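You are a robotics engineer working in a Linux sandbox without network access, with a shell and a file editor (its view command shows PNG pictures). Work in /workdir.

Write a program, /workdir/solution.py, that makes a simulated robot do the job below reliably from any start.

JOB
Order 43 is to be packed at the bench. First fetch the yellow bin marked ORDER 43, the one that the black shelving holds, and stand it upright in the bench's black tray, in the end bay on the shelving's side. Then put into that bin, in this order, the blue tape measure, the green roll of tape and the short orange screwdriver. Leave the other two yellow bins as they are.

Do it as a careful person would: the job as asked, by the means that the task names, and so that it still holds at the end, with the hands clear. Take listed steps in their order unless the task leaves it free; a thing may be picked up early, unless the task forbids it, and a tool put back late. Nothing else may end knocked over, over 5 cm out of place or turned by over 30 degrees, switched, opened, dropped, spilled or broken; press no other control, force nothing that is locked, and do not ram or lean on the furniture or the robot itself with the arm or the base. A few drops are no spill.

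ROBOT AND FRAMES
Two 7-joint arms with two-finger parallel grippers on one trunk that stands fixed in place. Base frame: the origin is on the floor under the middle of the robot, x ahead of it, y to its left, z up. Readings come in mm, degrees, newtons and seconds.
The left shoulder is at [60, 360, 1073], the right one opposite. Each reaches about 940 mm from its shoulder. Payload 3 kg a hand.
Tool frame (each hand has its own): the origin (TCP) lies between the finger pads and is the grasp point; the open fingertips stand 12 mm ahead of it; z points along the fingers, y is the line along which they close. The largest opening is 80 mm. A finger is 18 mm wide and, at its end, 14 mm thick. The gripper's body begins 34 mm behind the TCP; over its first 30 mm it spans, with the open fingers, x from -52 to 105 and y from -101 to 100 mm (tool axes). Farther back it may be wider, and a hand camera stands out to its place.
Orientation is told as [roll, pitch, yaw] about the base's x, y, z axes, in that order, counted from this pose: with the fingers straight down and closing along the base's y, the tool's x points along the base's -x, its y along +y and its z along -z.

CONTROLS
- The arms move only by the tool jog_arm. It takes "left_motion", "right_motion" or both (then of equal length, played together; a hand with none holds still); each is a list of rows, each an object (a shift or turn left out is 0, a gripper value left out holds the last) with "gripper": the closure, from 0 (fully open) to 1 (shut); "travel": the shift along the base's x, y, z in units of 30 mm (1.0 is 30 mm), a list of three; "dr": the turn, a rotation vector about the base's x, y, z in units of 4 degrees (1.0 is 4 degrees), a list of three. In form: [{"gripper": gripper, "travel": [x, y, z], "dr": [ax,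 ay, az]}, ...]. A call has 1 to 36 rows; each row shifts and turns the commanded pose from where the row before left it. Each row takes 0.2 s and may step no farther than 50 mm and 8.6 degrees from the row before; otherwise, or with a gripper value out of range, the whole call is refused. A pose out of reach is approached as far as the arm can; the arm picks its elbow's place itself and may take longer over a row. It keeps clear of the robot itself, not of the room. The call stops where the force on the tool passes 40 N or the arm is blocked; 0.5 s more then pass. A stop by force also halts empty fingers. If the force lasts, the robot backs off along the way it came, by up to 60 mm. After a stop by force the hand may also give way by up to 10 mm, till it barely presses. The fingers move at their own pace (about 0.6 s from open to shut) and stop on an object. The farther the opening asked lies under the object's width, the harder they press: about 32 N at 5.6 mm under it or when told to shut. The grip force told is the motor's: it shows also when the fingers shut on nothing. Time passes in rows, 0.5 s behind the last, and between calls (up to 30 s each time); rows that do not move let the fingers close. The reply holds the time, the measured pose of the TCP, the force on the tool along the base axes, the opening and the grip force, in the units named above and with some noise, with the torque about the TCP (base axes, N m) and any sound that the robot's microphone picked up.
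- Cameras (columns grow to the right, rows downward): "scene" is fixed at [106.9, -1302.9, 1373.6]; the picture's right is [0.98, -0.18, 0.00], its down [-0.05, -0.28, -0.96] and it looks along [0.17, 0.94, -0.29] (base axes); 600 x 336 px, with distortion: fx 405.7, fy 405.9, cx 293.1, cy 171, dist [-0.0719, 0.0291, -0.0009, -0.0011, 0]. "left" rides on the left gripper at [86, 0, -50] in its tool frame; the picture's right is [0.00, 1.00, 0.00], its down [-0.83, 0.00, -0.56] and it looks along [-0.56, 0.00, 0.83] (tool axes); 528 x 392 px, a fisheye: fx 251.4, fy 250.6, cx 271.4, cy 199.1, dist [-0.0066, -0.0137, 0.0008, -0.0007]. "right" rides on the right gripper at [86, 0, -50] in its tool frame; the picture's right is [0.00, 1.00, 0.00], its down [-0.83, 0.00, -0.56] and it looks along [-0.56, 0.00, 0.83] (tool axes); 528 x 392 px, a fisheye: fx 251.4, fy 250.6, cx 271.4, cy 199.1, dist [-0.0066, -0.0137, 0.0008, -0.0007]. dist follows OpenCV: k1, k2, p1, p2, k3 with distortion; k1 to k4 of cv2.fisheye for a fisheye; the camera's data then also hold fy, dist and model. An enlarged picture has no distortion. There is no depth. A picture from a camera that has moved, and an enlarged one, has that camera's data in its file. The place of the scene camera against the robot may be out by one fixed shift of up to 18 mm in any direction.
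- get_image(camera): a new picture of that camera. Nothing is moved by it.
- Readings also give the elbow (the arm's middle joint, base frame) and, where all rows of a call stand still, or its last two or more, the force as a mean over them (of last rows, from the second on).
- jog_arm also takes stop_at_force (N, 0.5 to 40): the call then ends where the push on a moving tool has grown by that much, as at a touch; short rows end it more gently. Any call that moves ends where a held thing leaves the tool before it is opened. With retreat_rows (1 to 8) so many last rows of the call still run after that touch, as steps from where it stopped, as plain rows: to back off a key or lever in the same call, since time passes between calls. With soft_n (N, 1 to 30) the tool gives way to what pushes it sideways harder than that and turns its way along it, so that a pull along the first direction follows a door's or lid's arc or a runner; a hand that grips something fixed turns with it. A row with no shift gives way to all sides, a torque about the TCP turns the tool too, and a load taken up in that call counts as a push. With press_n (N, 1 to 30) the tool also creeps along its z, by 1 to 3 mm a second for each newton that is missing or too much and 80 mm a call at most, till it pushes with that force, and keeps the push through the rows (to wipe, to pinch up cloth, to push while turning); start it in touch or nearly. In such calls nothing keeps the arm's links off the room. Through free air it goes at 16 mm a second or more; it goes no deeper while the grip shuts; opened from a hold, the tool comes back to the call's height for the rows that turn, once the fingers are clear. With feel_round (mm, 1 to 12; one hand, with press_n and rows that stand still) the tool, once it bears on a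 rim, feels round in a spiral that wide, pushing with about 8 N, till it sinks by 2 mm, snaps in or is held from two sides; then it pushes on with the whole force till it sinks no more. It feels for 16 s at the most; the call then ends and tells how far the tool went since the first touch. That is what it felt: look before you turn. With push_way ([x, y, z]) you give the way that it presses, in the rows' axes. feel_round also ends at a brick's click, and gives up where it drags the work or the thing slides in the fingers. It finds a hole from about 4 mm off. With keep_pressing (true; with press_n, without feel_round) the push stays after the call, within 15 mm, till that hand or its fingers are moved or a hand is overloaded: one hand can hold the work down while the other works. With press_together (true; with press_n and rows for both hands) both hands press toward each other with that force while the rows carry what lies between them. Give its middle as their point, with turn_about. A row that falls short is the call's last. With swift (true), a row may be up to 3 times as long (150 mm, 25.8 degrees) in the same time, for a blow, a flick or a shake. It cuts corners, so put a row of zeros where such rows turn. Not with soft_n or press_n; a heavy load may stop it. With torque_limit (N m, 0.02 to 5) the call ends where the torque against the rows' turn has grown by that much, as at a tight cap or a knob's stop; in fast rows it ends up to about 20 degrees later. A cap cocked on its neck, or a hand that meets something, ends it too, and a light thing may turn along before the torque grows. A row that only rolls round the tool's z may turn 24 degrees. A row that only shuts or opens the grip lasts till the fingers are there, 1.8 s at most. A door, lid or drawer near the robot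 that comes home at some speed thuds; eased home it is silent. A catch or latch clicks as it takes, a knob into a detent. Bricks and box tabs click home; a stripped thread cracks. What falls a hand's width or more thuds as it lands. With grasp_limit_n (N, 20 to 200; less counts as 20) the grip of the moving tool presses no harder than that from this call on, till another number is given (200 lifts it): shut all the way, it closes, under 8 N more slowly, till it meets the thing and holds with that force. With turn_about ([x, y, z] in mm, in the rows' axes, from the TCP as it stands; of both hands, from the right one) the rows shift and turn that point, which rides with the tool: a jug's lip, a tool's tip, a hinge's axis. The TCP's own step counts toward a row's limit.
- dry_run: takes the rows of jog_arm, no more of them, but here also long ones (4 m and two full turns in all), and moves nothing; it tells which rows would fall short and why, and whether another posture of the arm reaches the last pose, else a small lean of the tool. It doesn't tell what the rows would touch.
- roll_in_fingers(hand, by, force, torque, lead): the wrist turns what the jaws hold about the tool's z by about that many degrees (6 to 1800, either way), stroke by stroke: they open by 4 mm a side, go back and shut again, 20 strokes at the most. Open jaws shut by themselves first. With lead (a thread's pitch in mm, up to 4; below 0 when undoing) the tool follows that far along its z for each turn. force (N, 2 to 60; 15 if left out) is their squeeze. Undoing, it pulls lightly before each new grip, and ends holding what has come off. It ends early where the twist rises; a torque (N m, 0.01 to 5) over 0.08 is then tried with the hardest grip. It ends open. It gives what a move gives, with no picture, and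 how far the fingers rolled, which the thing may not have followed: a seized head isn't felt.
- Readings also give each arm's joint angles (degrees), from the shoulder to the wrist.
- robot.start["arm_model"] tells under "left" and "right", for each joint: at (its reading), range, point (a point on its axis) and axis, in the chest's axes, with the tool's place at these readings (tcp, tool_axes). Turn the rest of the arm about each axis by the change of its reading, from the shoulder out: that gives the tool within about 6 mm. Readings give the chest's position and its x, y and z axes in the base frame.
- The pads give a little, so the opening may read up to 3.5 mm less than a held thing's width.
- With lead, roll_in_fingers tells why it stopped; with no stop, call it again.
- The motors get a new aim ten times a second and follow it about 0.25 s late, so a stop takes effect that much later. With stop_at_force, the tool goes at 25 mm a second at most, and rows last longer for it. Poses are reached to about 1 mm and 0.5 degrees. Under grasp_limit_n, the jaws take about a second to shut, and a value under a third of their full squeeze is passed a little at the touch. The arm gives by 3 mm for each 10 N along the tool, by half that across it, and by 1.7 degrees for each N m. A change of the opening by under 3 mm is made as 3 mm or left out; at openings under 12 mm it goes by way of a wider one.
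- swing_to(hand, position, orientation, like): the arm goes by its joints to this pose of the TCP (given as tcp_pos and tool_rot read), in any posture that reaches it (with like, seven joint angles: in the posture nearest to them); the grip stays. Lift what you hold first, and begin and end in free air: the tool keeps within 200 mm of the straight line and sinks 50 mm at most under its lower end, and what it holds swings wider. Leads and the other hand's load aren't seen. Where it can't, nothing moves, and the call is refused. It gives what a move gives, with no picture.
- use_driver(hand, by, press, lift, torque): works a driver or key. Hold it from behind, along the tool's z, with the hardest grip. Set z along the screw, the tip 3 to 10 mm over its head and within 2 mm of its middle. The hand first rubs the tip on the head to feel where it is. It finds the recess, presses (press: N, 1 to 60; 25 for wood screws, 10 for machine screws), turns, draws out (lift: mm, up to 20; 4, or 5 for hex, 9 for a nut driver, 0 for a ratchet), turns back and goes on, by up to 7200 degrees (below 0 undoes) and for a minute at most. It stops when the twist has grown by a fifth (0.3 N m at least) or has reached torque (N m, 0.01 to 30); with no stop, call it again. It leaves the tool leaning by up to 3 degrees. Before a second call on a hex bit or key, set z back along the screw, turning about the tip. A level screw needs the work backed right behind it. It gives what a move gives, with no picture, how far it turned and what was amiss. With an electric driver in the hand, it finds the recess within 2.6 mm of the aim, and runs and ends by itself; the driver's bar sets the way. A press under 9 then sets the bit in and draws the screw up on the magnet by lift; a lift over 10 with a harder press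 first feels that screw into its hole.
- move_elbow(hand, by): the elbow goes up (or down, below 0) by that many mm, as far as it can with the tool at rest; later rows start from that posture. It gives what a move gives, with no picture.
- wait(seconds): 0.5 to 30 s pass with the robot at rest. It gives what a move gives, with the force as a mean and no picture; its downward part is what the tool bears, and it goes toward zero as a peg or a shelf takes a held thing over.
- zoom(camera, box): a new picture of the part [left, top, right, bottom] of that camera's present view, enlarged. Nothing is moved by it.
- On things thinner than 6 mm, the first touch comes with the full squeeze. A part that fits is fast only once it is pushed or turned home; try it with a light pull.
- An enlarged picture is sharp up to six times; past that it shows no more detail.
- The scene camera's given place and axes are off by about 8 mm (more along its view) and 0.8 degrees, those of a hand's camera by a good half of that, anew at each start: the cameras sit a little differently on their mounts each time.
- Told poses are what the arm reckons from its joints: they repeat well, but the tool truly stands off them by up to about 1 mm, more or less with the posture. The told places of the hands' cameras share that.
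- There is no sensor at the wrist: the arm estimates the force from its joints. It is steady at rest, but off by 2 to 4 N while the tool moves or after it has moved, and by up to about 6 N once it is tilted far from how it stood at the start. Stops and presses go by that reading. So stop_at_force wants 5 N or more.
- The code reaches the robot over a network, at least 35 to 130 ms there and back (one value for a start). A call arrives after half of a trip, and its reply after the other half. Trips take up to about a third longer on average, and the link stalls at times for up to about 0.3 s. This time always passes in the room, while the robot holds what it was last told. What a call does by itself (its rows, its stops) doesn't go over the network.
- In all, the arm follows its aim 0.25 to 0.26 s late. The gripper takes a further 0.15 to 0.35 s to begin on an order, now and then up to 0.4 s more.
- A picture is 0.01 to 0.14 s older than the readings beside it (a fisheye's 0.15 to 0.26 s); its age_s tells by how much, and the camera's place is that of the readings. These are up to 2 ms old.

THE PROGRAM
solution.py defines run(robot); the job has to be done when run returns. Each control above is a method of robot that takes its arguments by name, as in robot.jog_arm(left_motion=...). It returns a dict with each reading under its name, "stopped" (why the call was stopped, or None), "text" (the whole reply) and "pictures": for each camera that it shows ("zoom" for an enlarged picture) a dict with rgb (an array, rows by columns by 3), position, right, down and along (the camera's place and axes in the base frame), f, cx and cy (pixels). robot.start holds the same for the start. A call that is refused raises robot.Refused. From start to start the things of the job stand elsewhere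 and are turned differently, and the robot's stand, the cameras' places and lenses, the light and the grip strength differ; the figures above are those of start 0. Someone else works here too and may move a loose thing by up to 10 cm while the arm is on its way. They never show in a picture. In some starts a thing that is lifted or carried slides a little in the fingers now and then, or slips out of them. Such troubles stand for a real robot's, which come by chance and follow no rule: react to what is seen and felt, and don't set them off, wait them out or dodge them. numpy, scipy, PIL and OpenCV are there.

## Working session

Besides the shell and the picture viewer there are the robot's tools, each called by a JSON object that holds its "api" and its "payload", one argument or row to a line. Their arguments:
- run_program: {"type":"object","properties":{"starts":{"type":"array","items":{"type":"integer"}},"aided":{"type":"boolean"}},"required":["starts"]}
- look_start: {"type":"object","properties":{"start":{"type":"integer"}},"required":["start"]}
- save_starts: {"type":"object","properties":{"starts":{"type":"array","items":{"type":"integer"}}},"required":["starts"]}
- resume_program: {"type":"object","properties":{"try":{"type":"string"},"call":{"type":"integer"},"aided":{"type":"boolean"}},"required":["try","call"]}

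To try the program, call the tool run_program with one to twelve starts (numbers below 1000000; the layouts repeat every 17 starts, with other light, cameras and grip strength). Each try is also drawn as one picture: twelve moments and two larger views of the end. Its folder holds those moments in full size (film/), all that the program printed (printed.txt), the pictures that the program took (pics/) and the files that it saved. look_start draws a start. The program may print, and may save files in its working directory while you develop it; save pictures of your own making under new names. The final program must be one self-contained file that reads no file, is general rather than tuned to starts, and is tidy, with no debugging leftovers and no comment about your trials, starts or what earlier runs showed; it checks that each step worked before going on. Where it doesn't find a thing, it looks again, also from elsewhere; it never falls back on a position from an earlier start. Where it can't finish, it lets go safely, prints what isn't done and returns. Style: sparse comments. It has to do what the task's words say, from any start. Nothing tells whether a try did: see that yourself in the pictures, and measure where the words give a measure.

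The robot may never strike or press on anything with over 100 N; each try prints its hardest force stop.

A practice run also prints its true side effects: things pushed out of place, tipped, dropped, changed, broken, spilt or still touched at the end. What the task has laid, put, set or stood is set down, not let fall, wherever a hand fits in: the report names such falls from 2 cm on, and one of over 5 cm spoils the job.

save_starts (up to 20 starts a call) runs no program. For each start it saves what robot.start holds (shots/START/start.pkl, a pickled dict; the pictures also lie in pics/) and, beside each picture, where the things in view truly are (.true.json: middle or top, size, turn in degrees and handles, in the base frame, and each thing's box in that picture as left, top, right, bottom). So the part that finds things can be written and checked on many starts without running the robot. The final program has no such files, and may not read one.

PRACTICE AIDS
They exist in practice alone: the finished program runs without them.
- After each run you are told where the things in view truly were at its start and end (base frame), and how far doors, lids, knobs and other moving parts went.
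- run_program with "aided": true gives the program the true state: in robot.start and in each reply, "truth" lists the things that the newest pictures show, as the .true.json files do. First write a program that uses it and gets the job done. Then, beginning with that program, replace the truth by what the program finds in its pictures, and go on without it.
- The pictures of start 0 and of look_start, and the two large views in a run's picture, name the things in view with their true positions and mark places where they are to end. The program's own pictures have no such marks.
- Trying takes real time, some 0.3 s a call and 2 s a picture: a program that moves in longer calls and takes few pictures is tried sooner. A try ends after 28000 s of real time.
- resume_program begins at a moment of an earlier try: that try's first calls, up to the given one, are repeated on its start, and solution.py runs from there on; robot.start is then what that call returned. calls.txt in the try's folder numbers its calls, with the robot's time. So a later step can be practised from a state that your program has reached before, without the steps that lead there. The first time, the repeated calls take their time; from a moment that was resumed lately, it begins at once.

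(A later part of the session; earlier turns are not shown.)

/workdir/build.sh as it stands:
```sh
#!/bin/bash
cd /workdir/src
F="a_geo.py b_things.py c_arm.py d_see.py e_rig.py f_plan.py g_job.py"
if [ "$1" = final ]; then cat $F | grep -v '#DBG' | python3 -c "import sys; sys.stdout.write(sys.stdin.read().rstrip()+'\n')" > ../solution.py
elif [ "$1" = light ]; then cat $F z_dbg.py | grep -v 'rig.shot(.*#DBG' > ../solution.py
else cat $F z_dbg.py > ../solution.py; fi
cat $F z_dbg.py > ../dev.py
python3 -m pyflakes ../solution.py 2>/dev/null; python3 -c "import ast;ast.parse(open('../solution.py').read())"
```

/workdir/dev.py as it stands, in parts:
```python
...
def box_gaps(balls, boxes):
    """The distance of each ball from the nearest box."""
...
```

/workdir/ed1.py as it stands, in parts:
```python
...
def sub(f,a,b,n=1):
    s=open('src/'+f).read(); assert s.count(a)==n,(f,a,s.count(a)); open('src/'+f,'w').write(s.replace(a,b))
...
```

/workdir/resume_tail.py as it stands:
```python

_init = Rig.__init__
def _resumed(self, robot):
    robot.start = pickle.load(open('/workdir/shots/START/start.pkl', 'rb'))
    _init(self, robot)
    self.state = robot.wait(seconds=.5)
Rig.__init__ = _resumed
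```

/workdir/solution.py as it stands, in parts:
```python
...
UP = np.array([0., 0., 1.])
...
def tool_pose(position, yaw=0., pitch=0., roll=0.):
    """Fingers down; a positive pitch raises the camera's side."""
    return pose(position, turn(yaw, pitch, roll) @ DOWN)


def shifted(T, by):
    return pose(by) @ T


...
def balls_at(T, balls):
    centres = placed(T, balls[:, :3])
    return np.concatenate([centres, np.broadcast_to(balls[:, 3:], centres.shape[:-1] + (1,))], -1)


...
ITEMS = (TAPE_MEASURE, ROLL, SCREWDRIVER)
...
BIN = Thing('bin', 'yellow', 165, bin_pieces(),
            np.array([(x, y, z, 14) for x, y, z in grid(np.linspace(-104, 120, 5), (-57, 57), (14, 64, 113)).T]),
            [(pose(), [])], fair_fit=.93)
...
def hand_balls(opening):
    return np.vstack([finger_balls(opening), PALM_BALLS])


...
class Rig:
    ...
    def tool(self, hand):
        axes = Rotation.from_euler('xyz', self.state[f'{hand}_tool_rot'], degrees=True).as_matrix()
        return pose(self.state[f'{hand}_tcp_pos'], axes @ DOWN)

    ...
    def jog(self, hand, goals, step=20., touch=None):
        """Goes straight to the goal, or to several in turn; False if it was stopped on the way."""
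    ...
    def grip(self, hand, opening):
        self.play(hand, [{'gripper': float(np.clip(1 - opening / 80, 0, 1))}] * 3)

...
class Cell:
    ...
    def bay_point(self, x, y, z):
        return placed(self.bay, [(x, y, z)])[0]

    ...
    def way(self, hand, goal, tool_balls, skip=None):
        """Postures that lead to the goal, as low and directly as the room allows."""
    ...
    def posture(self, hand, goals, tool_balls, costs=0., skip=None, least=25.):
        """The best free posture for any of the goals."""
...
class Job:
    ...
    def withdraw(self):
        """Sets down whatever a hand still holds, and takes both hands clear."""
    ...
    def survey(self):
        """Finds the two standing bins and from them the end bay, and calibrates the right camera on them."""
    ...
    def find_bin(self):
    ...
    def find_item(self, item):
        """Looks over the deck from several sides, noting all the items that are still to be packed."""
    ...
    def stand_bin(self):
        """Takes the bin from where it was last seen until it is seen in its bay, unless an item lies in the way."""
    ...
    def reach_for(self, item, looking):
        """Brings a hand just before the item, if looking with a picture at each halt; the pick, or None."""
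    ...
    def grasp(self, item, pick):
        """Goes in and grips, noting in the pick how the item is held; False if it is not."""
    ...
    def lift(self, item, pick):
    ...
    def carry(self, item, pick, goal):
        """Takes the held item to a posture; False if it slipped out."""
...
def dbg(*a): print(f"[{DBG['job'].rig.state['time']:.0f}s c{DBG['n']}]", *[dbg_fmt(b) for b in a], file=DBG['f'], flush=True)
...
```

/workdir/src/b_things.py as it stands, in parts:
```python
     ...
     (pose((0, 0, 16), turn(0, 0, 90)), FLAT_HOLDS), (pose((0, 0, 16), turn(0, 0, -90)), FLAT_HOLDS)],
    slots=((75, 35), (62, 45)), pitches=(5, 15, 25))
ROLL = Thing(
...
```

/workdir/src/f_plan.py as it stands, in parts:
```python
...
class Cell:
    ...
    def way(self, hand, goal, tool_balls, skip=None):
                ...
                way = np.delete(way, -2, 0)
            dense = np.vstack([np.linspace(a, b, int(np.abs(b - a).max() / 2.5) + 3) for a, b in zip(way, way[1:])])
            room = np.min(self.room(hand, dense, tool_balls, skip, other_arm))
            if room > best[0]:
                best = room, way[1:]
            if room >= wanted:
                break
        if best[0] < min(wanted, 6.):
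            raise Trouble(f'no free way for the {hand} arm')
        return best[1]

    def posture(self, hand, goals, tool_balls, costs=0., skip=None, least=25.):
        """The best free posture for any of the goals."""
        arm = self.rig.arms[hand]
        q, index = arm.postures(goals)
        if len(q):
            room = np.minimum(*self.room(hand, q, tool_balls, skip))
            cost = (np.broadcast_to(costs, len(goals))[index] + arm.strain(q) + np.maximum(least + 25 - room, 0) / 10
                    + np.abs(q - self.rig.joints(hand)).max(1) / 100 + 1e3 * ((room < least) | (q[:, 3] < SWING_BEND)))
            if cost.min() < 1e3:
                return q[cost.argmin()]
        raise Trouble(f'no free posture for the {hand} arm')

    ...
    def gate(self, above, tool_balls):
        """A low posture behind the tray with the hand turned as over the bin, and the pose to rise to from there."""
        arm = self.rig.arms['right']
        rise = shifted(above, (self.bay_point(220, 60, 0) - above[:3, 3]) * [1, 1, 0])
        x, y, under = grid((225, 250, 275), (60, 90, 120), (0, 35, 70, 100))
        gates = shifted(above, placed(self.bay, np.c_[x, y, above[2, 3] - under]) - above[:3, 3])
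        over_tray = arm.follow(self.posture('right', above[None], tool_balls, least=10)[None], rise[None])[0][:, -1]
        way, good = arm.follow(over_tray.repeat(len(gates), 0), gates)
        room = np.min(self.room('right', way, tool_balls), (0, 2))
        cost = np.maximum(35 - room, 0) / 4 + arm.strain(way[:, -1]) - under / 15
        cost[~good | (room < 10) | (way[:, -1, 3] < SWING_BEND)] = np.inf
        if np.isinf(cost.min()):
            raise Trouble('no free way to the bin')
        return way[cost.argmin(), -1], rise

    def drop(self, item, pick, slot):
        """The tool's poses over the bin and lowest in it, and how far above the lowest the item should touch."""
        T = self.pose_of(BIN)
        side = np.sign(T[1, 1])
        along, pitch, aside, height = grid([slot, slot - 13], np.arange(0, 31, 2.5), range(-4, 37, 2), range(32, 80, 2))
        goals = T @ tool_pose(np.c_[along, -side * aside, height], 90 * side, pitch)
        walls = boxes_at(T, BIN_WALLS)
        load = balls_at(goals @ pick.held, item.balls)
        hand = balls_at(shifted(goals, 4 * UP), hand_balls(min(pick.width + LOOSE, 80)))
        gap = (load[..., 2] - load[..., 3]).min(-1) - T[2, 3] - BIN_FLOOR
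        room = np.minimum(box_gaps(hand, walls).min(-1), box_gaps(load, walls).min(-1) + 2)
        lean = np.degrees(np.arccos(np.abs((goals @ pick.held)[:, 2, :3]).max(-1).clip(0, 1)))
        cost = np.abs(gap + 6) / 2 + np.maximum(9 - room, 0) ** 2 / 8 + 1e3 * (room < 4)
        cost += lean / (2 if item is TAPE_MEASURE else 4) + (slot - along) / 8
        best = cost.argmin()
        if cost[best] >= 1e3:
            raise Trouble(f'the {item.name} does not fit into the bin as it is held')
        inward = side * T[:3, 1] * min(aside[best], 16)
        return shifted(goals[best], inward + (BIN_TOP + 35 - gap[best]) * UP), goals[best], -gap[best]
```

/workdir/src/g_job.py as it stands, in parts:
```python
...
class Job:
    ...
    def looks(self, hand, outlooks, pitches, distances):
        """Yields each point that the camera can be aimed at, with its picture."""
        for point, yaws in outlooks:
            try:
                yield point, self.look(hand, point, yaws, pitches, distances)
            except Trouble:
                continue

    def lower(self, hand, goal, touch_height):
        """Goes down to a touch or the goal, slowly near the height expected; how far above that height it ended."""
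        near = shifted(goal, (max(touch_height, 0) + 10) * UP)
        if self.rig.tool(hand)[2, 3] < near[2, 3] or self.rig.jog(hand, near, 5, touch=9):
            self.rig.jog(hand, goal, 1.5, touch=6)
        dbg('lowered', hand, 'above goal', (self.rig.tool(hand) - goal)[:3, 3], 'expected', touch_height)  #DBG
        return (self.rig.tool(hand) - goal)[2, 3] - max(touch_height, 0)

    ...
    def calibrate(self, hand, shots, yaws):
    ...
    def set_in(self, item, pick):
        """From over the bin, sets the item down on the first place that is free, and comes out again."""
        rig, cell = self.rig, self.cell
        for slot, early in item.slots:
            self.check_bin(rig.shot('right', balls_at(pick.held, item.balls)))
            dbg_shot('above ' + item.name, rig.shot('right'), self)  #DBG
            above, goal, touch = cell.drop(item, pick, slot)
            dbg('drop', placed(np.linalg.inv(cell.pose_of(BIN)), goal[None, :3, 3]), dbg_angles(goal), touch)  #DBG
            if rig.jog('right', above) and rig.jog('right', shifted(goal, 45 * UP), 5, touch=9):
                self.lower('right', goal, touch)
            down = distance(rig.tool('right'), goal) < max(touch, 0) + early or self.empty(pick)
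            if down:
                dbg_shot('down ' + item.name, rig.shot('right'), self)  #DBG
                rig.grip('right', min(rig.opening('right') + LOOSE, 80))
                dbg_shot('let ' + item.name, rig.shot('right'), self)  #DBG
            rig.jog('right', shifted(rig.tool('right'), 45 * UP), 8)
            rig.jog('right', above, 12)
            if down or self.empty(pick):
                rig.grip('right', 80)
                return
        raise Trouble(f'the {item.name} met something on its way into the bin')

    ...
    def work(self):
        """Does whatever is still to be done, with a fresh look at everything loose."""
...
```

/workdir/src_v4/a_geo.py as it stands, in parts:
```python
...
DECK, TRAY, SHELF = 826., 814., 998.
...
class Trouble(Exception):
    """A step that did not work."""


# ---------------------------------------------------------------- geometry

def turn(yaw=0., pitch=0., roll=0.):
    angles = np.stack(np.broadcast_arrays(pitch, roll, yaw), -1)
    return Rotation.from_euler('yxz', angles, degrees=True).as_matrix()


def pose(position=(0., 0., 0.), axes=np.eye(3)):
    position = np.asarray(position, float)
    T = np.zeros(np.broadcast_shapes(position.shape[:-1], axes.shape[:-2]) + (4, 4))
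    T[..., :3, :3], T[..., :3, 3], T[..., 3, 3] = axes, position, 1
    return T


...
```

```bash
cd /workdir; python3 - <<'E'
from ed1 import sub
sub('a_geo.py','''    """A step that did not work."""
''','''    """A step that did not work."""


class NoWay(Trouble):
    """A move that could not be planned."""
''')
sub('f_plan.py',"raise Trouble(f'no free way for","raise NoWay(f'no free way for")
sub('f_plan.py',"raise Trouble(f'no free posture for","raise NoWay(f'no free posture for")
sub('f_plan.py',"raise Trouble('no free way to the bin')","raise NoWay('no free way to the bin')")
sub('g_job.py',"""            except Trouble:
                continue""","""            except NoWay:
                continue""")
E
cat >> resume_tail.py <<'E'
def _survey(self):
    cell = self.cell; cell.bay = pose((433, -306, 0)); cell.other_bins = [pose((419, -134, TRAY), turn(1)), pose((420, 33, TRAY))]
    cell.lying[BIN] = pose((432, -305, TRAY), turn(180)), 0; self.done.add(BIN); self.calibrate('right', [], (-80, 90, 170))
Job.survey = _survey
E
./build.sh; sed 's/START/5103/' resume_tail.py >> solution.py; cat reg_new.txt
```

```text
(no output)
```

{"api": "resume_program", "payload": {
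  "try": "039_start5103",
  "call": 73,
  "aided": true
}}

```text
start 5103: the program ran to its end; ended at 496 s after 238 calls; force stops 0; side effects: tape measure was let fall 4 cm into its place; picture: runs/044_start5103/film.png
truly, at the start (base frame, mm): parts bin middle [120.0, -833.0, 1061.0], turned -179.0 degrees; right tray bay top [433.0, -306.0, 814.0], turned -90.0 degrees; tape measure middle [812.0, 28.0, 859.0], turned 2.0 degrees; insulating tape middle [803.0, -66.0, 835.0], turned 115.0 degrees; stubby screwdriver middle [864.0, 145.0, 842.0], turned -135.0 degrees
truly, at the end (base frame, mm): parts bin middle [433.0, -303.0, 877.0], turned 90.0 degrees; right tray bay top [433.0, -306.0, 814.0], turned -90.0 degrees; tape measure middle [360.0, -319.0, 852.0], turned -90.0 degrees; yellow bin top [447.0, -303.0, 818.0], turned 90.0 degrees; insulating tape middle [440.0, -326.0, 827.0], turned 111.0 degrees; stubby screwdriver middle [440.0, -313.0, 849.0], turned 90.0 degrees
truly, parts that move: tare key slides from 0 (shut) to 2 (open) mm: -0 at the start, -0 to -0 on the way, -0 at the end; clamp lever turns from 0 (shut) to 75 (open) degrees: 0 at the start, 0 to 0 on the way, 0 at the end; tablet holder slides from 0 (shut) to 60 (open) mm: -0 at the start, -0 to -0 on the way, -0 at the end
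Order 43 is packed.
```

```bash
cd /workdir; grep -E 'tape measure|looking|>>|grip|drop|lowered' runs/044_start5103/dbg.txt | head -40 | cut -c1-150; ./build.sh; sed 's/START/5106/' resume_tail.py >> solution.py
```

```text
[155s c22] seen tape measure [ 800.  -106.1  826. ] 18.2 rest 1 fit 0.65 err [-6.  -2.1] 4.2 tilt 103
[155s c22] looking True
[155s c22] pick tape measure right True cost 8.17 [ 800.  -106.1  871. ] [-161.8    5.     0. ] [  18.9   45.6    0.2   67.6   -0.2   61.7 -179.1]
[165s c27] seen tape measure [ 699.  -254.3  826. ] 45.0 rest 0 fit 0.00 err [-107.  -150.3] 31.0 tilt 103
[175s c32] seen tape measure [ 799.9 -106.4  826. ] 18.3 rest 1 fit 0.65 err [-6.1 -2.4] 4.3 tilt 103
[175s c32] looking False
[175s c32] pick tape measure right True cost 8.05 [ 799.9 -106.4  871. ] [-161.7    5.     0. ] [  18.9   45.6    0.1   67.7   -0.2   61.7 -179.2]
[184s c35] pick tape measure right True cost 5.26 [ 799.9 -106.4  871. ] [-161.7    5.     0. ] [  18.9   45.6    0.1   67.7   -0.2   61.7 -179.2]
[185s c36] pick tape measure right True cost 5.36 [ 799.9 -106.4  871. ] [-161.7    5.     0. ] [  18.9   45.6    0.1   67.7   -0.2   61.7 -179.2]
[191s c40]   at tape measure true (806.00 -104.00 860.00) 14.00 tilt 103 foot 817.00 in tool [ 6.  -0.1 12. ] w 79.70
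[193s c41] grip 31.90 42.90
[196s c44]   lifted tape measure true (805.00 -103.00 899.00) 15.00 tilt 104 foot 856.00 in tool [ 5.4 -1.8 11.8] w 31.90
[210s c52]   above tape measure true (356.00 -317.00 1015.00) -91.00 tilt 116 foot 968.00 in tool [ 4.4  0.1 11.9] w 31.90
[210s c52] drop [[75. 20. 44.]] [90.4 17.5  0. ] 5.55
[211s c54] >> jog_arm stopped in row 14 (right hand): TOUCH; 
[220s c60]   above tape measure true (356.00 -318.00 1015.00) -90.00 tilt 116 foot 968.00 in tool [ 4.7 -0.6 12.8] w 31.90
[220s c60] drop [[62. 20. 44.]] [92.1 17.5  0. ] 5.55
[222s c62] >> jog_arm stopped in row 25 (right hand): TOUCH; 
[229s c64]   down tape measure true (368.00 -336.00 895.00) -88.00 tilt 115 foot 848.00 in tool [ 4.1  0.1 11.7] w 31.90
[232s c67]   let tape measure true (370.00 -334.00 852.00) -91.00 tilt 103 foot 809.00 in tool [-9.3 -2.1 53.1] w 43.90
[241s c73] in bin tape measure 0 0.14
[259s c84] bin grip 2.90 42.70
[264s c91] >> jog_arm stopped in row 7 (right hand): TOUCH; 
[266s c91] lowered right above goal [0.3 0.  9.6] expected 10
[279s c99] looking True
[300s c112] grip 61.00 43.00
[306s c117] >> swing_to stopped (right hand): the held thing left the tool; the commanded pose is now the measured one
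[315s c122] looking True
[332s c133] grip 60.50 42.70
[344s c142] drop [[-9. 26. 38.]] [90.1 20.   0. ] -9.16
[353s c146] >> jog_arm stopped in row 7 (right hand): TOUCH; 
[355s c146] lowered right above goal [0.2 0.4 3.1] expected -9.16
[367s c157] looking True
[408s c183] grip 34.80 42.50
[418s c192] >> jog_arm stopped in row 10 (left hand): TOUCH; 
[421s c192] lowered left above goal [-0.2  0.3  5.3] expected 4
[425s c194] looking True
[452s c210] grip 34.80 42.40
[468s c220] drop [[-9. 34. 34.]] [90.1 25.   0. ] 2.42
[477s c224] >> jog_arm stopped in row 3 (right hand): TOUCH; 
```

{"api": "resume_program", "payload": {
  "try": "039_start5106",
  "call": 88,
  "aided": true
}}

```text
start 5106: the program ran to its end; ended at 458 s after 207 calls; force stops 0; side effects: none; picture: runs/045_start5106/film.png
truly, at the start (base frame, mm): parts bin middle [120.0, -833.0, 1061.0], turned -179.0 degrees; right tray bay top [433.0, -306.0, 814.0], turned -90.0 degrees; tape measure middle [650.0, -190.0, 859.0], turned -160.0 degrees; yellow bin top [120.0, -819.0, 1002.0], turned -179.0 degrees; insulating tape middle [832.0, -19.0, 835.0], turned 136.0 degrees; stubby screwdriver middle [647.0, -47.0, 842.0], turned -127.0 degrees
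truly, at the end (base frame, mm): parts bin middle [431.0, -307.0, 877.0], turned 90.0 degrees; right tray bay top [433.0, -306.0, 814.0], turned -90.0 degrees; tape measure middle [357.0, -321.0, 852.0], turned -93.0 degrees; yellow bin top [445.0, -307.0, 818.0], turned 90.0 degrees; insulating tape middle [438.0, -332.0, 827.0], turned 48.0 degrees; stubby screwdriver middle [439.0, -321.0, 842.0], turned 87.0 degrees; tare key middle [272.0, 550.0, 869.0], slid to -0.0 (shut 0.0, open 2.0)
truly, parts that move: tare key slides from 0 (shut) to 2 (open) mm: -0 at the start, -0 to -0 on the way, -0 at the end; clamp lever turns from 0 (shut) to 75 (open) degrees: 0 at the start, 0 to 0 on the way, 0 at the end; tablet holder slides from 0 (shut) to 60 (open) mm: -0 at the start, -0 to -0 on the way, -0 at the end
Order 43 is packed.
```

```bash
cd /workdir; python3 - <<'E'
from ed1 import sub
sub('f_plan.py',"def drop(self, item, pick, slot):","def drop(self, item, pick, slot, berth=0.):")
sub('f_plan.py',"""        room = np.minimum(box_gaps(hand, walls).min(-1), box_gaps(load, walls).min(-1) + 2)
""","""        hand_room, load_room = box_gaps(hand, walls).min(-1), box_gaps(load, walls).min(-1) + 2
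        room = np.minimum(hand_room, load_room - berth)
""")
sub('f_plan.py',"** 2 / 8 + 1e3 * (room < 4)","** 2 / 8 + 1e3 * (np.minimum(hand_room, load_room) < 4)")
sub('g_job.py',"""        for slot, early in item.slots:
""","""        berth = 0
        for slot, early in item.slots:
""")
sub('g_job.py',"cell.drop(item, pick, slot)\n","cell.drop(item, pick, slot, berth)\n")
sub('g_job.py',"""                self.lower('right', goal, touch)
""","""                self.lower('right', goal, touch)
            else:
                berth += 7      # so high up it has met a wall
""")
sub('b_things.py',"slots=((75, 35), (62, 45))","slots=((75, 30), (68, 30), (62, 45))")
E
./build.sh; cat reg_new.txt; cat t25.py
```

```text
tape measure 180 err [  1.9   4.  497.5] yaw [  0.7   2.5 141.3] fit [ 0.  50.2 76.8]
roll of tape 180 err [  1.9   4.  146.1] yaw [0. 0. 0.] fit [ 0.  64.5 80.6]
screwdriver 249 err [  2.2   4.6 663.4] yaw [ 1.1  7.1 72. ] fit [ 0.   0.  86.1]
bin 102 err [  1.4   3.1 199.9] yaw [  0.3   0.7 165.7] fit [ 0.  87.3 92. ]
   ('tape measure', '024_start229', 149) [331.14, 145.72, 0.5, 1.0, 423.67, 90.0]
   ('tape measure', '024_start229', 152) [497.45, 98.0, 0.0, 0.0, 476.3, 90.0]
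   ('tape measure', '024_start229', 156) [361.18, 138.63, 0.33, 0.0, 480.14, 90.0]
   ('roll of tape', '024_start229', 156) [674.16, 0.0, 0.0, 0.0, 318.19, 0.0]
   ('tape measure', '024_start229', 163) [497.45, 98.0, 0.0, 0.0, 547.11, 90.0]
   ('tape measure', '024_start229', 167) [6.2, 101.86, 0.65, 2.0, 338.14, 90.0]
   ('screwdriver', '024_start229', 167) [9.05, 10.95, 0.77, 0.0, 507.98, 0.0]
   ('tape measure', '024_start229', 176) [333.27, 140.1, 0.5, 1.0, 423.86, 90.0]
   ('tape measure', '024_start229', 179) [497.45, 98.0, 0.0, 0.0, 476.09, 90.0]
   ('tape measure', '024_start229', 183) [404.77, 133.91, 0.44, 1.0, 480.71, 90.0]
   ('roll of tape', '024_start229', 183) [674.16, 0.0, 0.0, 0.0, 318.61, 0.0]
   ('tape measure', '024_start229', 190) [497.45, 98.0, 0.0, 0.0, 547.46, 90.0]
   ('screwdriver', '024_start229', 194) [8.97, 12.35, 0.78, 0.0, 508.61, 0.0]
   ('screwdriver', '024_start232', 53) [5.8, 8.41, 0.7, 0.0, 432.06, 0.0]
   ('bin', '024_start233', 57) [10.56, 179.82, 0.92, 0.0, 197.87, 0.0]
   ('tape measure', '024_start235', 53) [3.7, 0.95, 0.44, 0.0, 339.27, 1.0]
   ('screwdriver', '025_start220', 219) [663.35, 72.0, 0.0, 0.0, 1117.98, 114.0]
   ('screwdriver', '025_start220', 222) [663.35, 72.0, 0.0, 0.0, 1081.85, 114.0]
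   ('screwdriver', '025_start220', 226) [663.35, 72.0, 0.0, 0.0, 1114.12, 114.0]
   ('screwdriver', '025_start220', 233) [663.35, 72.0, 0.0, 0.0, 1156.41, 114.0]
   ('screwdriver', '025_start220', 237) [663.35, 72.0, 0.0, 0.0, 1151.28, 114.0]
   ('screwdriver', '025_start220', 252) [663.35, 72.0, 0.0, 0.0, 1118.31, 114.0]
   ('screwdriver', '025_start220', 255) [663.35, 72.0, 0.0, 0.0, 1082.23, 114.0]
   ('screwdriver', '025_start220', 259) [663.35, 72.0, 0.0, 0.0, 1114.07, 114.0]
   ('screwdriver', '025_start220', 266) [663.35, 72.0, 0.0, 0.0, 1156.46, 114.0]
   ('screwdriver', '025_start220', 270) [663.35, 72.0, 0.0, 0.0, 1151.43, 114.0]
   ('screwdriver', '025_start220', 285) [663.35, 72.0, 0.0, 0.0, 1118.31, 114.0]
   ('screwdriver', '025_start220', 288) [663.35, 72.0, 0.0, 0.0, 1082.06, 114.0]
   ('screwdriver', '025_start220', 292) [663.35, 72.0, 0.0, 0.0, 1114.23, 114.0]
   ('screwdriver', '025_start220', 299) [663.35, 72.0, 0.0, 0.0, 1156.63, 114.0]
   ('screwdriver', '025_start220', 303) [663.35, 72.0, 0.0, 0.0, 1150.86, 114.0]
   ('tape measure', '025_start241', 53) [505.9, 135.28, 0.69, 2.0, 366.36, 1.0]
   ('tape measure', '025_start242', 53) [439.39, 163.25, 0.64, 2.0, 278.45, 1.0]
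   ('tape measure', '025_start242', 59) [10.72, 1.28, 0.68, 0.0, 174.09, 1.0]
   ('bin', '025_start244', 48) [201.8, 136.0, 0.0, 0.0, 569.09, 0.0]
   ('bin', '025_start244', 54) [301.24, 166.0, 0.0, 0.0, 871.13, 0.0]
   ('screwdriver', '033_start248', 115) [10.84, 13.61, 0.91, 0.0, 156.98, 0.0]
   ('roll of tape', '033_start250', 92) [3.57, 0.0, 0.31, 0.0, 441.11, 0.0]
   ('tape measure', '033_start250', 95) [7.6, 1.04, 0.7, 0.0, 179.35, 1.0]
   ('tape measure', '033_start252', 54) [2.05, 1.6, 0.46, 0.0, 341.07, 1.0]
from t2 import *
job=setup(2); cell=job.cell; T=cell.pose_of(BIN)
for it in ITEMS:
  for rest in range(len(it.rests)):
    if it is TAPE_MEASURE and rest==2: continue
    for x,h,yaw,w,c,ok in it.rests[rest][1][:2]:
      if not ok or (it is ROLL and yaw): continue
      for p in it.pitches:
        held=np.linalg.inv(tool_pose((x,0,h),yaw,p)@pose(np.negative(it.seat)))@it.rests[rest][0]; o=''
        for slot in sorted({s for s,_ in it.slots},key=[s for s,_ in it.slots].index):
          try:
            a,g,t=cell.drop(it,Pick('right',None,None,held,w,True,0),slot); o+=f" | {placed(np.linalg.inv(T), g[None, :3, 3])[0].astype(int)} p{dbg_angles(g)[1]:.0f} t{t:.0f}"
          except Trouble: o+=' | no'
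        print(it.name[:4],rest,int(yaw),p,o)
```

```bash
cd /workdir; cat > scatter_tail.py <<'E'

def scatter(job, rng):
    rig, cell = job.rig, job.cell
    for item in ITEMS:
        try:
            if not (item in cell.lying or job.find_item(item)): continue
            pick = job.reach_for(item, True)
            if not (pick and job.grasp(item, pick) and job.lift(item, pick)): continue
            balls = np.vstack([hand_balls(80), balls_at(pick.held, item.balls)])
            for _ in range(30):
                place = cell.bay_point(rng.uniform(200, 340), rng.uniform(70, 300), rng.uniform(900, 960))
                goal = tool_pose(place, rng.uniform(-180, 180), rng.uniform(-35, 70), rng.uniform(-50, 50))
                try:
                    q = cell.posture(pick.hand, goal[None], balls, least=12); cell.way(pick.hand, q, balls); break
                except Trouble: continue
            if job.carry(item, pick, q): rig.grip(pick.hand, 80)
            rig.jog(pick.hand, shifted(rig.tool(pick.hand), 70 * UP))
            dbg('SCATTERED', item.name, goal[:3, 3])
        except Trouble as e: dbg('scatter trouble', e)
    job.withdraw()
_work = Job.work
def _scattered(self):
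    if 'right' not in self.calibrated:
        self.survey(); self.find_bin(); self.stand_bin()
        scatter(self, np.random.default_rng(int(self.rig.robot.start['pictures']['right']['rgb'].sum())))
        dbg('PACKING')
    _work(self)
Job.work = _scattered
E
./build.sh light; cat scatter_tail.py >> solution.py
```

```text
(no output)
```

{"api": "run_program", "payload": {
  "starts": [260,261,262,263,264,265,266,267,268,269,270,271],
  "aided": true
}}

```text
start 260: the program ran to its end; ended at 343 s after 201 calls; force stops 0; side effects: insulating tape was dropped, not set down; stubby screwdriver was dropped, not set down; insulating tape was let fall 6 cm into its place; stubby screwdriver was let fall 11 cm into its place; picture: runs/046_start260/film.png
truly, at the start (base frame, mm): parts bin middle [120.0, -833.0, 1061.0], turned -179.0 degrees; right tray bay top [433.0, -306.0, 814.0], turned -90.0 degrees; tape measure middle [889.0, -129.0, 859.0], turned -168.0 degrees; yellow bin top [120.0, -819.0, 1002.0], turned -179.0 degrees; insulating tape middle [905.0, 129.0, 835.0], turned 24.0 degrees; stubby screwdriver middle [810.0, -50.0, 842.0], turned 81.0 degrees
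truly, at the end (base frame, mm): parts bin middle [433.0, -303.0, 877.0], turned 90.0 degrees; right tray bay top [433.0, -306.0, 814.0], turned -90.0 degrees; tape measure middle [359.0, -323.0, 851.0], turned -90.0 degrees; yellow bin top [447.0, -303.0, 818.0], turned 90.0 degrees; insulating tape middle [568.0, -148.0, 831.0], turned -21.0 degrees; stubby screwdriver middle [665.0, -166.0, 842.0], turned 156.0 degrees
truly, parts that move: tare key slides from 0 (shut) to 2 (open) mm: -0 at the start, -0 to -0 on the way, -0 at the end; clamp lever turns from 0 (shut) to 75 (open) degrees: 0 at the start, 0 to 0 on the way, 0 at the end; tablet holder slides from 0 (shut) to 60 (open) mm: -0 at the start, -0 to -0 on the way, -0 at the end
Trouble: the roll of tape lies where no hand can take it.
Traceback (most recent call last):
  File "solution.py", line 1307, in run
    job.work()
    ~~~~~~~~^^
  File "solution.py", line 1403, in _scattered
    _work(self)
    ~~~~~^^^^^^
  File "solution.py", line 1298, in work
    self.pack(item)
    ~~~~~~~~~^^^^^^
  File "solution.py", line 1278, in pack
    pick = self.reach_for(item, looking)
  File "solution.py", line 1152, in reach_for
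    pick = cell.best_pick(item, seen_by)
  File "solution.py", line 821, in best_pick
    raise Trouble(f'the {item.name} lies where no hand can take it')
<run_path>.Trouble: the roll of tape lies where no hand can take it
Trouble: the roll of tape lies where no hand can take it.
Traceback (most recent call last):
  File "solution.py", line 1307, in run
    job.work()
    ~~~~~~~~^^
  File "solution.py", line 1403, in _scattered
    _work(self)
    ~~~~~^^^^^^
  File "solution.py", line 1298, in work
    self.pack(item)
    ~~~~~~~~~^^^^^^
  File "solution.py", line 1278, in pack
    pick = self.reach_for(item, looking)
  File "solution.py", line 1152, in reach_for
    pick = cell.best_pick(item, seen_by)
  File "solution.py", line 821, in best_pick
    raise Trouble(f'the {item.name} lies where no hand can take it')
<run_path>.Trouble: the roll of tape lies where no hand can take it
Trouble: the roll of tape lies where no hand can take it.
Traceback (most recent call last):
  File "solution.py", line 1307, in run
    job.work()
    ~~~~~~~~^^
  File "solution.py", line 1403, in _scattered
    _work(self)
    ~~~~~^^^^^^
  File "solution.py", line 1298, in work
    self.pack(item)
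    ~~~~~~~~~^^^^^^
  File "solution.py", line 1278, in pack
    pick = self.reach_for(item, looking)
  File "solution.py", line 1152, in reach_for
    pick = cell.best_pick(item, seen_by)
  File "solution.py", line 821, in best_pick
    raise Trouble(f'the {item.name} lies where no hand can take it')
<run_path>.Trouble: the roll of tape lies where no hand can take it
Not in place: roll of tape, screwdriver.

start 261: the program ran to its end; ended at 434 s after 247 calls; force stops 0; side effects: none; picture: runs/046_start261/film.png
truly, at the start (base frame, mm): parts bin middle [120.0, -833.0, 1061.0], turned -179.0 degrees; right tray bay top [433.0, -306.0, 814.0], turned -90.0 degrees; tape measure middle [650.0, -190.0, 859.0], turned -160.0 degrees; insulating tape middle [832.0, -19.0, 835.0], turned 136.0 degrees; stubby screwdriver middle [647.0, -47.0, 842.0], turned -127.0 degrees
truly, at the end (base frame, mm): parts bin middle [432.0, -306.0, 877.0], turned 90.0 degrees; right tray bay top [433.0, -306.0, 814.0], turned -90.0 degrees; tape measure middle [372.0, -310.0, 834.0], turned -2.0 degrees; yellow bin top [445.0, -305.0, 818.0], turned 90.0 degrees; insulating tape middle [362.0, -325.0, 859.0], turned 8.0 degrees; stubby screwdriver middle [444.0, -317.0, 832.0], turned 83.0 degrees; tare key middle [272.0, 550.0, 869.0], slid to -0.0 (shut 0.0, open 2.0)
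truly, parts that move: tare key slides from 0 (shut) to 2 (open) mm: -0 at the start, -0 to -0 on the way, -0 at the end; clamp lever turns from 0 (shut) to 75 (open) degrees: 0 at the start, 0 to 0 on the way, 0 at the end; tablet holder slides from 0 (shut) to 60 (open) mm: -0 at the start, -0 to -0 on the way, -0 at the end
Order 43 is packed.

start 262: the program ran to its end; ended at 352 s after 210 calls; force stops 0; side effects: none; picture: runs/046_start262/film.png
truly, at the start (base frame, mm): parts bin middle [170.0, -783.0, 1061.0], turned -179.0 degrees; right tray bay top [483.0, -256.0, 814.0], turned -90.0 degrees; tape measure middle [681.0, -127.0, 861.0], turned 40.0 degrees; yellow bin top [170.0, -769.0, 1002.0], turned -179.0 degrees; insulating tape middle [725.0, 10.0, 835.0], turned 47.0 degrees; stubby screwdriver middle [911.0, -83.0, 842.0], turned -16.0 degrees
truly, at the end (base frame, mm): parts bin middle [482.0, -254.0, 877.0], turned 91.0 degrees; right tray bay top [483.0, -256.0, 814.0], turned -90.0 degrees; tape measure middle [406.0, -262.0, 851.0], turned 91.0 degrees; yellow bin top [496.0, -254.0, 818.0], turned 91.0 degrees; insulating tape middle [492.0, -279.0, 827.0], turned 16.0 degrees; stubby screwdriver middle [488.0, -266.0, 846.0], turned 98.0 degrees
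truly, parts that move: clamp lever turns from 0 (shut) to 75 (open) degrees: 0 at the start, 0 to 0 on the way, 0 at the end; tablet holder slides from 0 (shut) to 60 (open) mm: -0 at the start, -0 to -0 on the way, -0 at the end
Order 43 is packed.

start 263: the program ran to its end; ended at 435 s after 256 calls; force stops 0; side effects: none; picture: runs/046_start263/film.png
truly, at the start (base frame, mm): parts bin middle [120.0, -833.0, 1061.0], turned -179.0 degrees; right tray bay top [433.0, -306.0, 814.0], turned -90.0 degrees; tape measure middle [801.0, -51.0, 859.0], turned -85.0 degrees; insulating tape middle [667.0, 98.0, 835.0], turned 62.0 degrees; stubby screwdriver middle [870.0, 24.0, 842.0], turned -116.0 degrees
truly, at the end (base frame, mm): parts bin middle [434.0, -305.0, 877.0], turned 90.0 degrees; right tray bay top [433.0, -306.0, 814.0], turned -90.0 degrees; tape measure middle [360.0, -325.0, 851.0], turned -89.0 degrees; yellow bin top [447.0, -305.0, 818.0], turned 90.0 degrees; insulating tape middle [443.0, -330.0, 827.0], turned 103.0 degrees; stubby screwdriver middle [442.0, -318.0, 843.0], turned 90.0 degrees
truly, parts that move: tare key slides from 0 (shut) to 2 (open) mm: -0 at the start, -0 to -0 on the way, -0 at the end; clamp lever turns from 0 (shut) to 75 (open) degrees: 0 at the start, 0 to 0 on the way, 0 at the end; tablet holder slides from 0 (shut) to 60 (open) mm: -0 at the start, -0 to -0 on the way, -0 at the end
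Order 43 is packed.

start 264: the program ran to its end; ended at 415 s after 231 calls; force stops 0; side effects: none; picture: runs/046_start264/film.png
truly, at the start (base frame, mm): parts bin middle [120.0, -833.0, 1061.0], turned -179.0 degrees; right tray bay top [433.0, -306.0, 814.0], turned -90.0 degrees; tape measure middle [843.0, -157.0, 859.0], turned 104.0 degrees; yellow bin top [120.0, -819.0, 1002.0], turned -179.0 degrees; insulating tape middle [690.0, -61.0, 835.0], turned -9.0 degrees; stubby screwdriver middle [882.0, 35.0, 842.0], turned -110.0 degrees
truly, at the end (base frame, mm): parts bin middle [433.0, -304.0, 877.0], turned 90.0 degrees; right tray bay top [433.0, -306.0, 814.0], turned -90.0 degrees; tape measure middle [371.0, -317.0, 834.0], turned 90.0 degrees; yellow bin top [446.0, -303.0, 818.0], turned 90.0 degrees; insulating tape middle [363.0, -323.0, 859.0], turned 109.0 degrees; stubby screwdriver middle [445.0, -316.0, 832.0], turned 83.0 degrees
truly, parts that move: tare key slides from 0 (shut) to 2 (open) mm: -0 at the start, -0 to -0 on the way, -0 at the end; clamp lever turns from 0 (shut) to 75 (open) degrees: 0 at the start, 0 to 0 on the way, 0 at the end; tablet holder slides from 0 (shut) to 60 (open) mm: -0 at the start, -0 to -0 on the way, -0 at the end
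Order 43 is packed.

start 265: the program ran to its end; ended at 353 s after 203 calls; force stops 0; side effects: none; picture: runs/046_start265/film.png
truly, at the start (base frame, mm): parts bin middle [120.0, -833.0, 1061.0], turned -179.0 degrees; right tray bay top [433.0, -306.0, 814.0], turned -90.0 degrees; tape measure middle [698.0, -236.0, 859.0], turned -84.0 degrees; yellow bin top [120.0, -819.0, 1002.0], turned -179.0 degrees; insulating tape middle [665.0, 45.0, 835.0], turned 119.0 degrees; stubby screwdriver middle [887.0, -19.0, 842.0], turned 58.0 degrees
truly, at the end (base frame, mm): parts bin middle [434.0, -306.0, 877.0], turned 90.0 degrees; right tray bay top [433.0, -306.0, 814.0], turned -90.0 degrees; tape measure middle [373.0, -319.0, 834.0], turned 90.0 degrees; yellow bin top [448.0, -306.0, 818.0], turned 90.0 degrees; insulating tape middle [366.0, -333.0, 859.0], turned -160.0 degrees; stubby screwdriver middle [452.0, -317.0, 834.0], turned 89.0 degrees; tare key middle [273.0, 550.0, 869.0], slid to -0.0 (shut 0.0, open 2.0)
truly, parts that move: tare key slides from 0 (shut) to 2 (open) mm: -0 at the start, -0 to -0 on the way, -0 at the end; clamp lever turns from 0 (shut) to 75 (open) degrees: 0 at the start, 0 to 0 on the way, 0 at the end; tablet holder slides from 0 (shut) to 60 (open) mm: -0 at the start, -0 to -0 on the way, -0 at the end
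Order 43 is packed.

start 266: the program ran to its end; ended at 396 s after 230 calls; force stops 0; side effects: none; picture: runs/046_start266/film.png
truly, at the start (base frame, mm): parts bin middle [120.0, -833.0, 1061.0], turned -179.0 degrees; right tray bay top [433.0, -306.0, 814.0], turned -90.0 degrees; tape measure middle [728.0, -198.0, 859.0], turned -177.0 degrees; yellow bin top [120.0, -819.0, 1002.0], turned -179.0 degrees; insulating tape middle [692.0, 29.0, 835.0], turned 5.0 degrees; stubby screwdriver middle [861.0, 45.0, 842.0], turned 141.0 degrees
truly, at the end (base frame, mm): parts bin middle [434.0, -304.0, 877.0], turned 90.0 degrees; right tray bay top [433.0, -306.0, 814.0], turned -90.0 degrees; tape measure middle [375.0, -316.0, 834.0], turned 180.0 degrees; yellow bin top [448.0, -304.0, 818.0], turned 90.0 degrees; insulating tape middle [366.0, -327.0, 859.0], turned 27.0 degrees; stubby screwdriver middle [443.0, -315.0, 832.0], turned 96.0 degrees
truly, parts that move: tare key slides from 0 (shut) to 2 (open) mm: -0 at the start, -0 to -0 on the way, -0 at the end; clamp lever turns from 0 (shut) to 75 (open) degrees: 0 at the start, 0 to 0 on the way, 0 at the end; tablet holder slides from 0 (shut) to 60 (open) mm: -0 at the start, -0 to -0 on the way, -0 at the end
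Order 43 is packed.

start 267: the program ran to its end; ended at 283 s after 161 calls; force stops 0; side effects: insulating tape was dropped, not set down; stubby screwdriver was dropped, not set down; insulating tape was let fall 6 cm into its place; stubby screwdriver was let fall 11 cm into its place; picture: runs/046_start267/film.png
truly, at the start (base frame, mm): parts bin middle [120.0, -833.0, 1061.0], turned -179.0 degrees; right tray bay top [433.0, -306.0, 814.0], turned -90.0 degrees; tape measure middle [856.0, -219.0, 859.0], turned 92.0 degrees; yellow bin top [120.0, -819.0, 1002.0], turned -179.0 degrees; insulating tape middle [867.0, 23.0, 835.0], turned -178.0 degrees; stubby screwdriver middle [697.0, -58.0, 842.0], turned 60.0 degrees
truly, at the end (base frame, mm): parts bin middle [431.0, -308.0, 877.0], turned 90.0 degrees; right tray bay top [433.0, -306.0, 814.0], turned -90.0 degrees; tape measure middle [372.0, -319.0, 834.0], turned -2.0 degrees; yellow bin top [444.0, -308.0, 818.0], turned 90.0 degrees; insulating tape middle [575.0, -155.0, 850.0], turned 18.0 degrees; stubby screwdriver middle [800.0, -284.0, 842.0], turned -11.0 degrees; tare key middle [272.0, 550.0, 869.0], slid to -0.0 (shut 0.0, open 2.0)
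truly, parts that move: tare key slides from 0 (shut) to 2 (open) mm: -0 at the start, -0 to -0 on the way, -0 at the end; clamp lever turns from 0 (shut) to 75 (open) degrees: 0 at the start, 0 to 0 on the way, 0 at the end; tablet holder slides from 0 (shut) to 60 (open) mm: -0 at the start, -0 to -0 on the way, -0 at the end
Trouble: the roll of tape lies where no hand can take it.
Traceback (most recent call last):
  File "solution.py", line 1307, in run
    job.work()
    ~~~~~~~~^^
  File "solution.py", line 1403, in _scattered
    _work(self)
    ~~~~~^^^^^^
  File "solution.py", line 1298, in work
    self.pack(item)
    ~~~~~~~~~^^^^^^
  File "solution.py", line 1278, in pack
    pick = self.reach_for(item, looking)
  File "solution.py", line 1152, in reach_for
    pick = cell.best_pick(item, seen_by)
  File "solution.py", line 821, in best_pick
    raise Trouble(f'the {item.name} lies where no hand can take it')
<run_path>.Trouble: the roll of tape lies where no hand can take it
Trouble: the roll of tape lies where no hand can take it.
Traceback (most recent call last):
  File "solution.py", line 1307, in run
    job.work()
    ~~~~~~~~^^
  File "solution.py", line 1403, in _scattered
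    _work(self)
    ~~~~~^^^^^^
  File "solution.py", line 1298, in work
    self.pack(item)
    ~~~~~~~~~^^^^^^
  File "solution.py", line 1278, in pack
    pick = self.reach_for(item, looking)
  File "solution.py", line 1152, in reach_for
    pick = cell.best_pick(item, seen_by)
  File "solution.py", line 821, in best_pick
    raise Trouble(f'the {item.name} lies where no hand can take it')
<run_path>.Trouble: the roll of tape lies where no hand can take it
Trouble: the roll of tape lies where no hand can take it.
Traceback (most recent call last):
  File "solution.py", line 1307, in run
    job.work()
    ~~~~~~~~^^
  File "solution.py", line 1403, in _scattered
    _work(self)
    ~~~~~^^^^^^
  File "solution.py", line 1298, in work
    self.pack(item)
    ~~~~~~~~~^^^^^^
  File "solution.py", line 1278, in pack
    pick = self.reach_for(item, looking)
  File "solution.py", line 1152, in reach_for
    pick = cell.best_pick(item, seen_by)
  File "solution.py", line 821, in best_pick
    raise Trouble(f'the {item.name} lies where no hand can take it')
<run_path>.Trouble: the roll of tape lies where no hand can take it
Not in place: roll of tape, screwdriver.

start 268: the program ran to its end; ended at 411 s after 232 calls; force stops 0; side effects: none; picture: runs/046_start268/film.png
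truly, at the start (base frame, mm): parts bin middle [120.0, -783.0, 1061.0], turned -179.0 degrees; right tray bay top [433.0, -256.0, 814.0], turned -90.0 degrees; tape measure middle [709.0, -161.0, 859.0], turned 28.0 degrees; insulating tape middle [839.0, 179.0, 835.0], turned 117.0 degrees; stubby screwdriver middle [898.0, 23.0, 842.0], turned 156.0 degrees
truly, at the end (base frame, mm): parts bin middle [433.0, -254.0, 877.0], turned 90.0 degrees; right tray bay top [433.0, -256.0, 814.0], turned -90.0 degrees; tape measure middle [356.0, -275.0, 851.0], turned -90.0 degrees; yellow bin top [446.0, -254.0, 818.0], turned 90.0 degrees; insulating tape middle [442.0, -279.0, 827.0], turned -13.0 degrees; stubby screwdriver middle [444.0, -260.0, 851.0], turned 83.0 degrees
truly, parts that move: clamp lever turns from 0 (shut) to 75 (open) degrees: 0 at the start, 0 to 0 on the way, 0 at the end; tablet holder slides from 0 (shut) to 60 (open) mm: -0 at the start, -0 to -0 on the way, -0 at the end; remote power key slides from 0 (shut) to 2 (open) mm: -0 at the start, -0 to -0 on the way, -0 at the end
Order 43 is packed.

start 269: the program ran to its end; ended at 505 s after 288 calls; force stops 0; side effects: insulating tape was let fall 2 cm into its place; picture: runs/046_start269/film.png
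truly, at the start (base frame, mm): parts bin middle [120.0, -833.0, 1061.0], turned -179.0 degrees; right tray bay top [433.0, -306.0, 814.0], turned -90.0 degrees; tape measure middle [755.0, -7.0, 859.0], turned 28.0 degrees; yellow bin top [120.0, -819.0, 1002.0], turned -179.0 degrees; insulating tape middle [868.0, -71.0, 835.0], turned -98.0 degrees; stubby screwdriver middle [747.0, -80.0, 842.0], turned -6.0 degrees
truly, at the end (base frame, mm): parts bin middle [433.0, -307.0, 877.0], turned 90.0 degrees; right tray bay top [433.0, -306.0, 814.0], turned -90.0 degrees; tape measure middle [359.0, -334.0, 852.0], turned 88.0 degrees; yellow bin top [447.0, -307.0, 818.0], turned 90.0 degrees; insulating tape middle [444.0, -327.0, 827.0], turned 166.0 degrees; stubby screwdriver middle [442.0, -316.0, 849.0], turned 89.0 degrees; tare key middle [272.0, 550.0, 869.0], slid to -0.0 (shut 0.0, open 2.0)
truly, parts that move: tare key slides from 0 (shut) to 2 (open) mm: -0 at the start, -0 to -0 on the way, -0 at the end; clamp lever turns from 0 (shut) to 75 (open) degrees: 0 at the start, 0 to 0 on the way, 0 at the end; tablet holder slides from 0 (shut) to 60 (open) mm: -0 at the start, -0 to -0 on the way, -0 at the end
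Order 43 is packed.

start 270: the program ran to its end; ended at 333 s after 193 calls; force stops 1, the hardest at 40 N; side effects: none; picture: runs/046_start270/film.png
truly, at the start (base frame, mm): parts bin middle [120.0, -833.0, 1061.0], turned -179.0 degrees; right tray bay top [433.0, -306.0, 814.0], turned -90.0 degrees; tape measure middle [631.0, -190.0, 861.0], turned -148.0 degrees; yellow bin top [120.0, -819.0, 1002.0], turned -179.0 degrees; insulating tape middle [677.0, -27.0, 835.0], turned -33.0 degrees; stubby screwdriver middle [863.0, -83.0, 842.0], turned 120.0 degrees
truly, at the end (base frame, mm): parts bin middle [428.0, -306.0, 877.0], turned 89.0 degrees; right tray bay top [433.0, -306.0, 814.0], turned -90.0 degrees; tape measure middle [367.0, -326.0, 834.0], turned 1.0 degrees; yellow bin top [441.0, -306.0, 818.0], turned 89.0 degrees; insulating tape middle [363.0, -326.0, 859.0], turned 163.0 degrees; stubby screwdriver middle [431.0, -317.0, 832.0], turned 102.0 degrees; tare key middle [273.0, 550.0, 869.0], slid to -0.0 (shut 0.0, open 2.0)
truly, parts that move: tare key slides from 0 (shut) to 2 (open) mm: -0 at the start, -0 to -0 on the way, -0 at the end; clamp lever turns from 0 (shut) to 75 (open) degrees: 0 at the start, 0 to 0 on the way, 0 at the end; tablet holder slides from 0 (shut) to 60 (open) mm: -0 at the start, -0 to -0 on the way, -0 at the end
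Order 43 is packed.

start 271: the program ran to its end; ended at 349 s after 207 calls; force stops 0; side effects: stubby screwdriver was dropped, not set down; stubby screwdriver was let fall 9 cm into its place; picture: runs/046_start271/film.png
truly, at the start (base frame, mm): parts bin middle [170.0, -783.0, 1061.0], turned -179.0 degrees; right tray bay top [483.0, -256.0, 814.0], turned -90.0 degrees; tape measure middle [687.0, -150.0, 859.0], turned 103.0 degrees; yellow bin top [170.0, -769.0, 1002.0], turned -179.0 degrees; insulating tape middle [882.0, 179.0, 835.0], turned 3.0 degrees; stubby screwdriver middle [681.0, -3.0, 842.0], turned 98.0 degrees
truly, at the end (base frame, mm): parts bin middle [483.0, -252.0, 877.0], turned 90.0 degrees; right tray bay top [483.0, -256.0, 814.0], turned -90.0 degrees; tape measure middle [408.0, -270.0, 851.0], turned -90.0 degrees; yellow bin top [496.0, -252.0, 818.0], turned 90.0 degrees; insulating tape middle [491.0, -279.0, 827.0], turned -60.0 degrees
truly, parts that move: clamp lever turns from 0 (shut) to 75 (open) degrees: 0 at the start, 0 to 0 on the way, 0 at the end; tablet holder slides from 0 (shut) to 60 (open) mm: -0 at the start, -0 to -0 on the way, -0 at the end
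Trouble: the screwdriver lies where no hand can take it.
Traceback (most recent call last):
  File "solution.py", line 1307, in run
    job.work()
    ~~~~~~~~^^
  File "solution.py", line 1403, in _scattered
    _work(self)
    ~~~~~^^^^^^
  File "solution.py", line 1298, in work
    self.pack(item)
    ~~~~~~~~~^^^^^^
  File "solution.py", line 1278, in pack
    pick = self.reach_for(item, looking)
  File "solution.py", line 1152, in reach_for
    pick = cell.best_pick(item, seen_by)
  File "solution.py", line 821, in best_pick
    raise Trouble(f'the {item.name} lies where no hand can take it')
<run_path>.Trouble: the screwdriver lies where no hand can take it
Trouble: the screwdriver lies where no hand can take it.
Traceback (most recent call last):
  File "solution.py", line 1307, in run
    job.work()
    ~~~~~~~~^^
  File "solution.py", line 1403, in _scattered
    _work(self)
    ~~~~~^^^^^^
  File "solution.py", line 1298, in work
    self.pack(item)
    ~~~~~~~~~^^^^^^
  File "solution.py", line 1278, in pack
    pick = self.reach_for(item, looking)
  File "solution.py", line 1152, in reach_for
    pick = cell.best_pick(item, seen_by)
  File "solution.py", line 821, in best_pick
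    raise Trouble(f'the {item.name} lies where no hand can take it')
<run_path>.Trouble: the screwdriver lies where no hand can take it
Trouble: the screwdriver lies where no hand can take it.
Traceback (most recent call last):
  File "solution.py", line 1307, in run
    job.work()
    ~~~~~~~~^^
  File "solution.py", line 1403, in _scattered
    _work(self)
    ~~~~~^^^^^^
  File "solution.py", line 1298, in work
    self.pack(item)
    ~~~~~~~~~^^^^^^
  File "solution.py", line 1278, in pack
    pick = self.reach_for(item, looking)
  File "solution.py", line 1152, in reach_for
    pick = cell.best_pick(item, seen_by)
  File "solution.py", line 821, in best_pick
    raise Trouble(f'the {item.name} lies where no hand can take it')
<run_path>.Trouble: the screwdriver lies where no hand can take it
Not in place: screwdriver.
```

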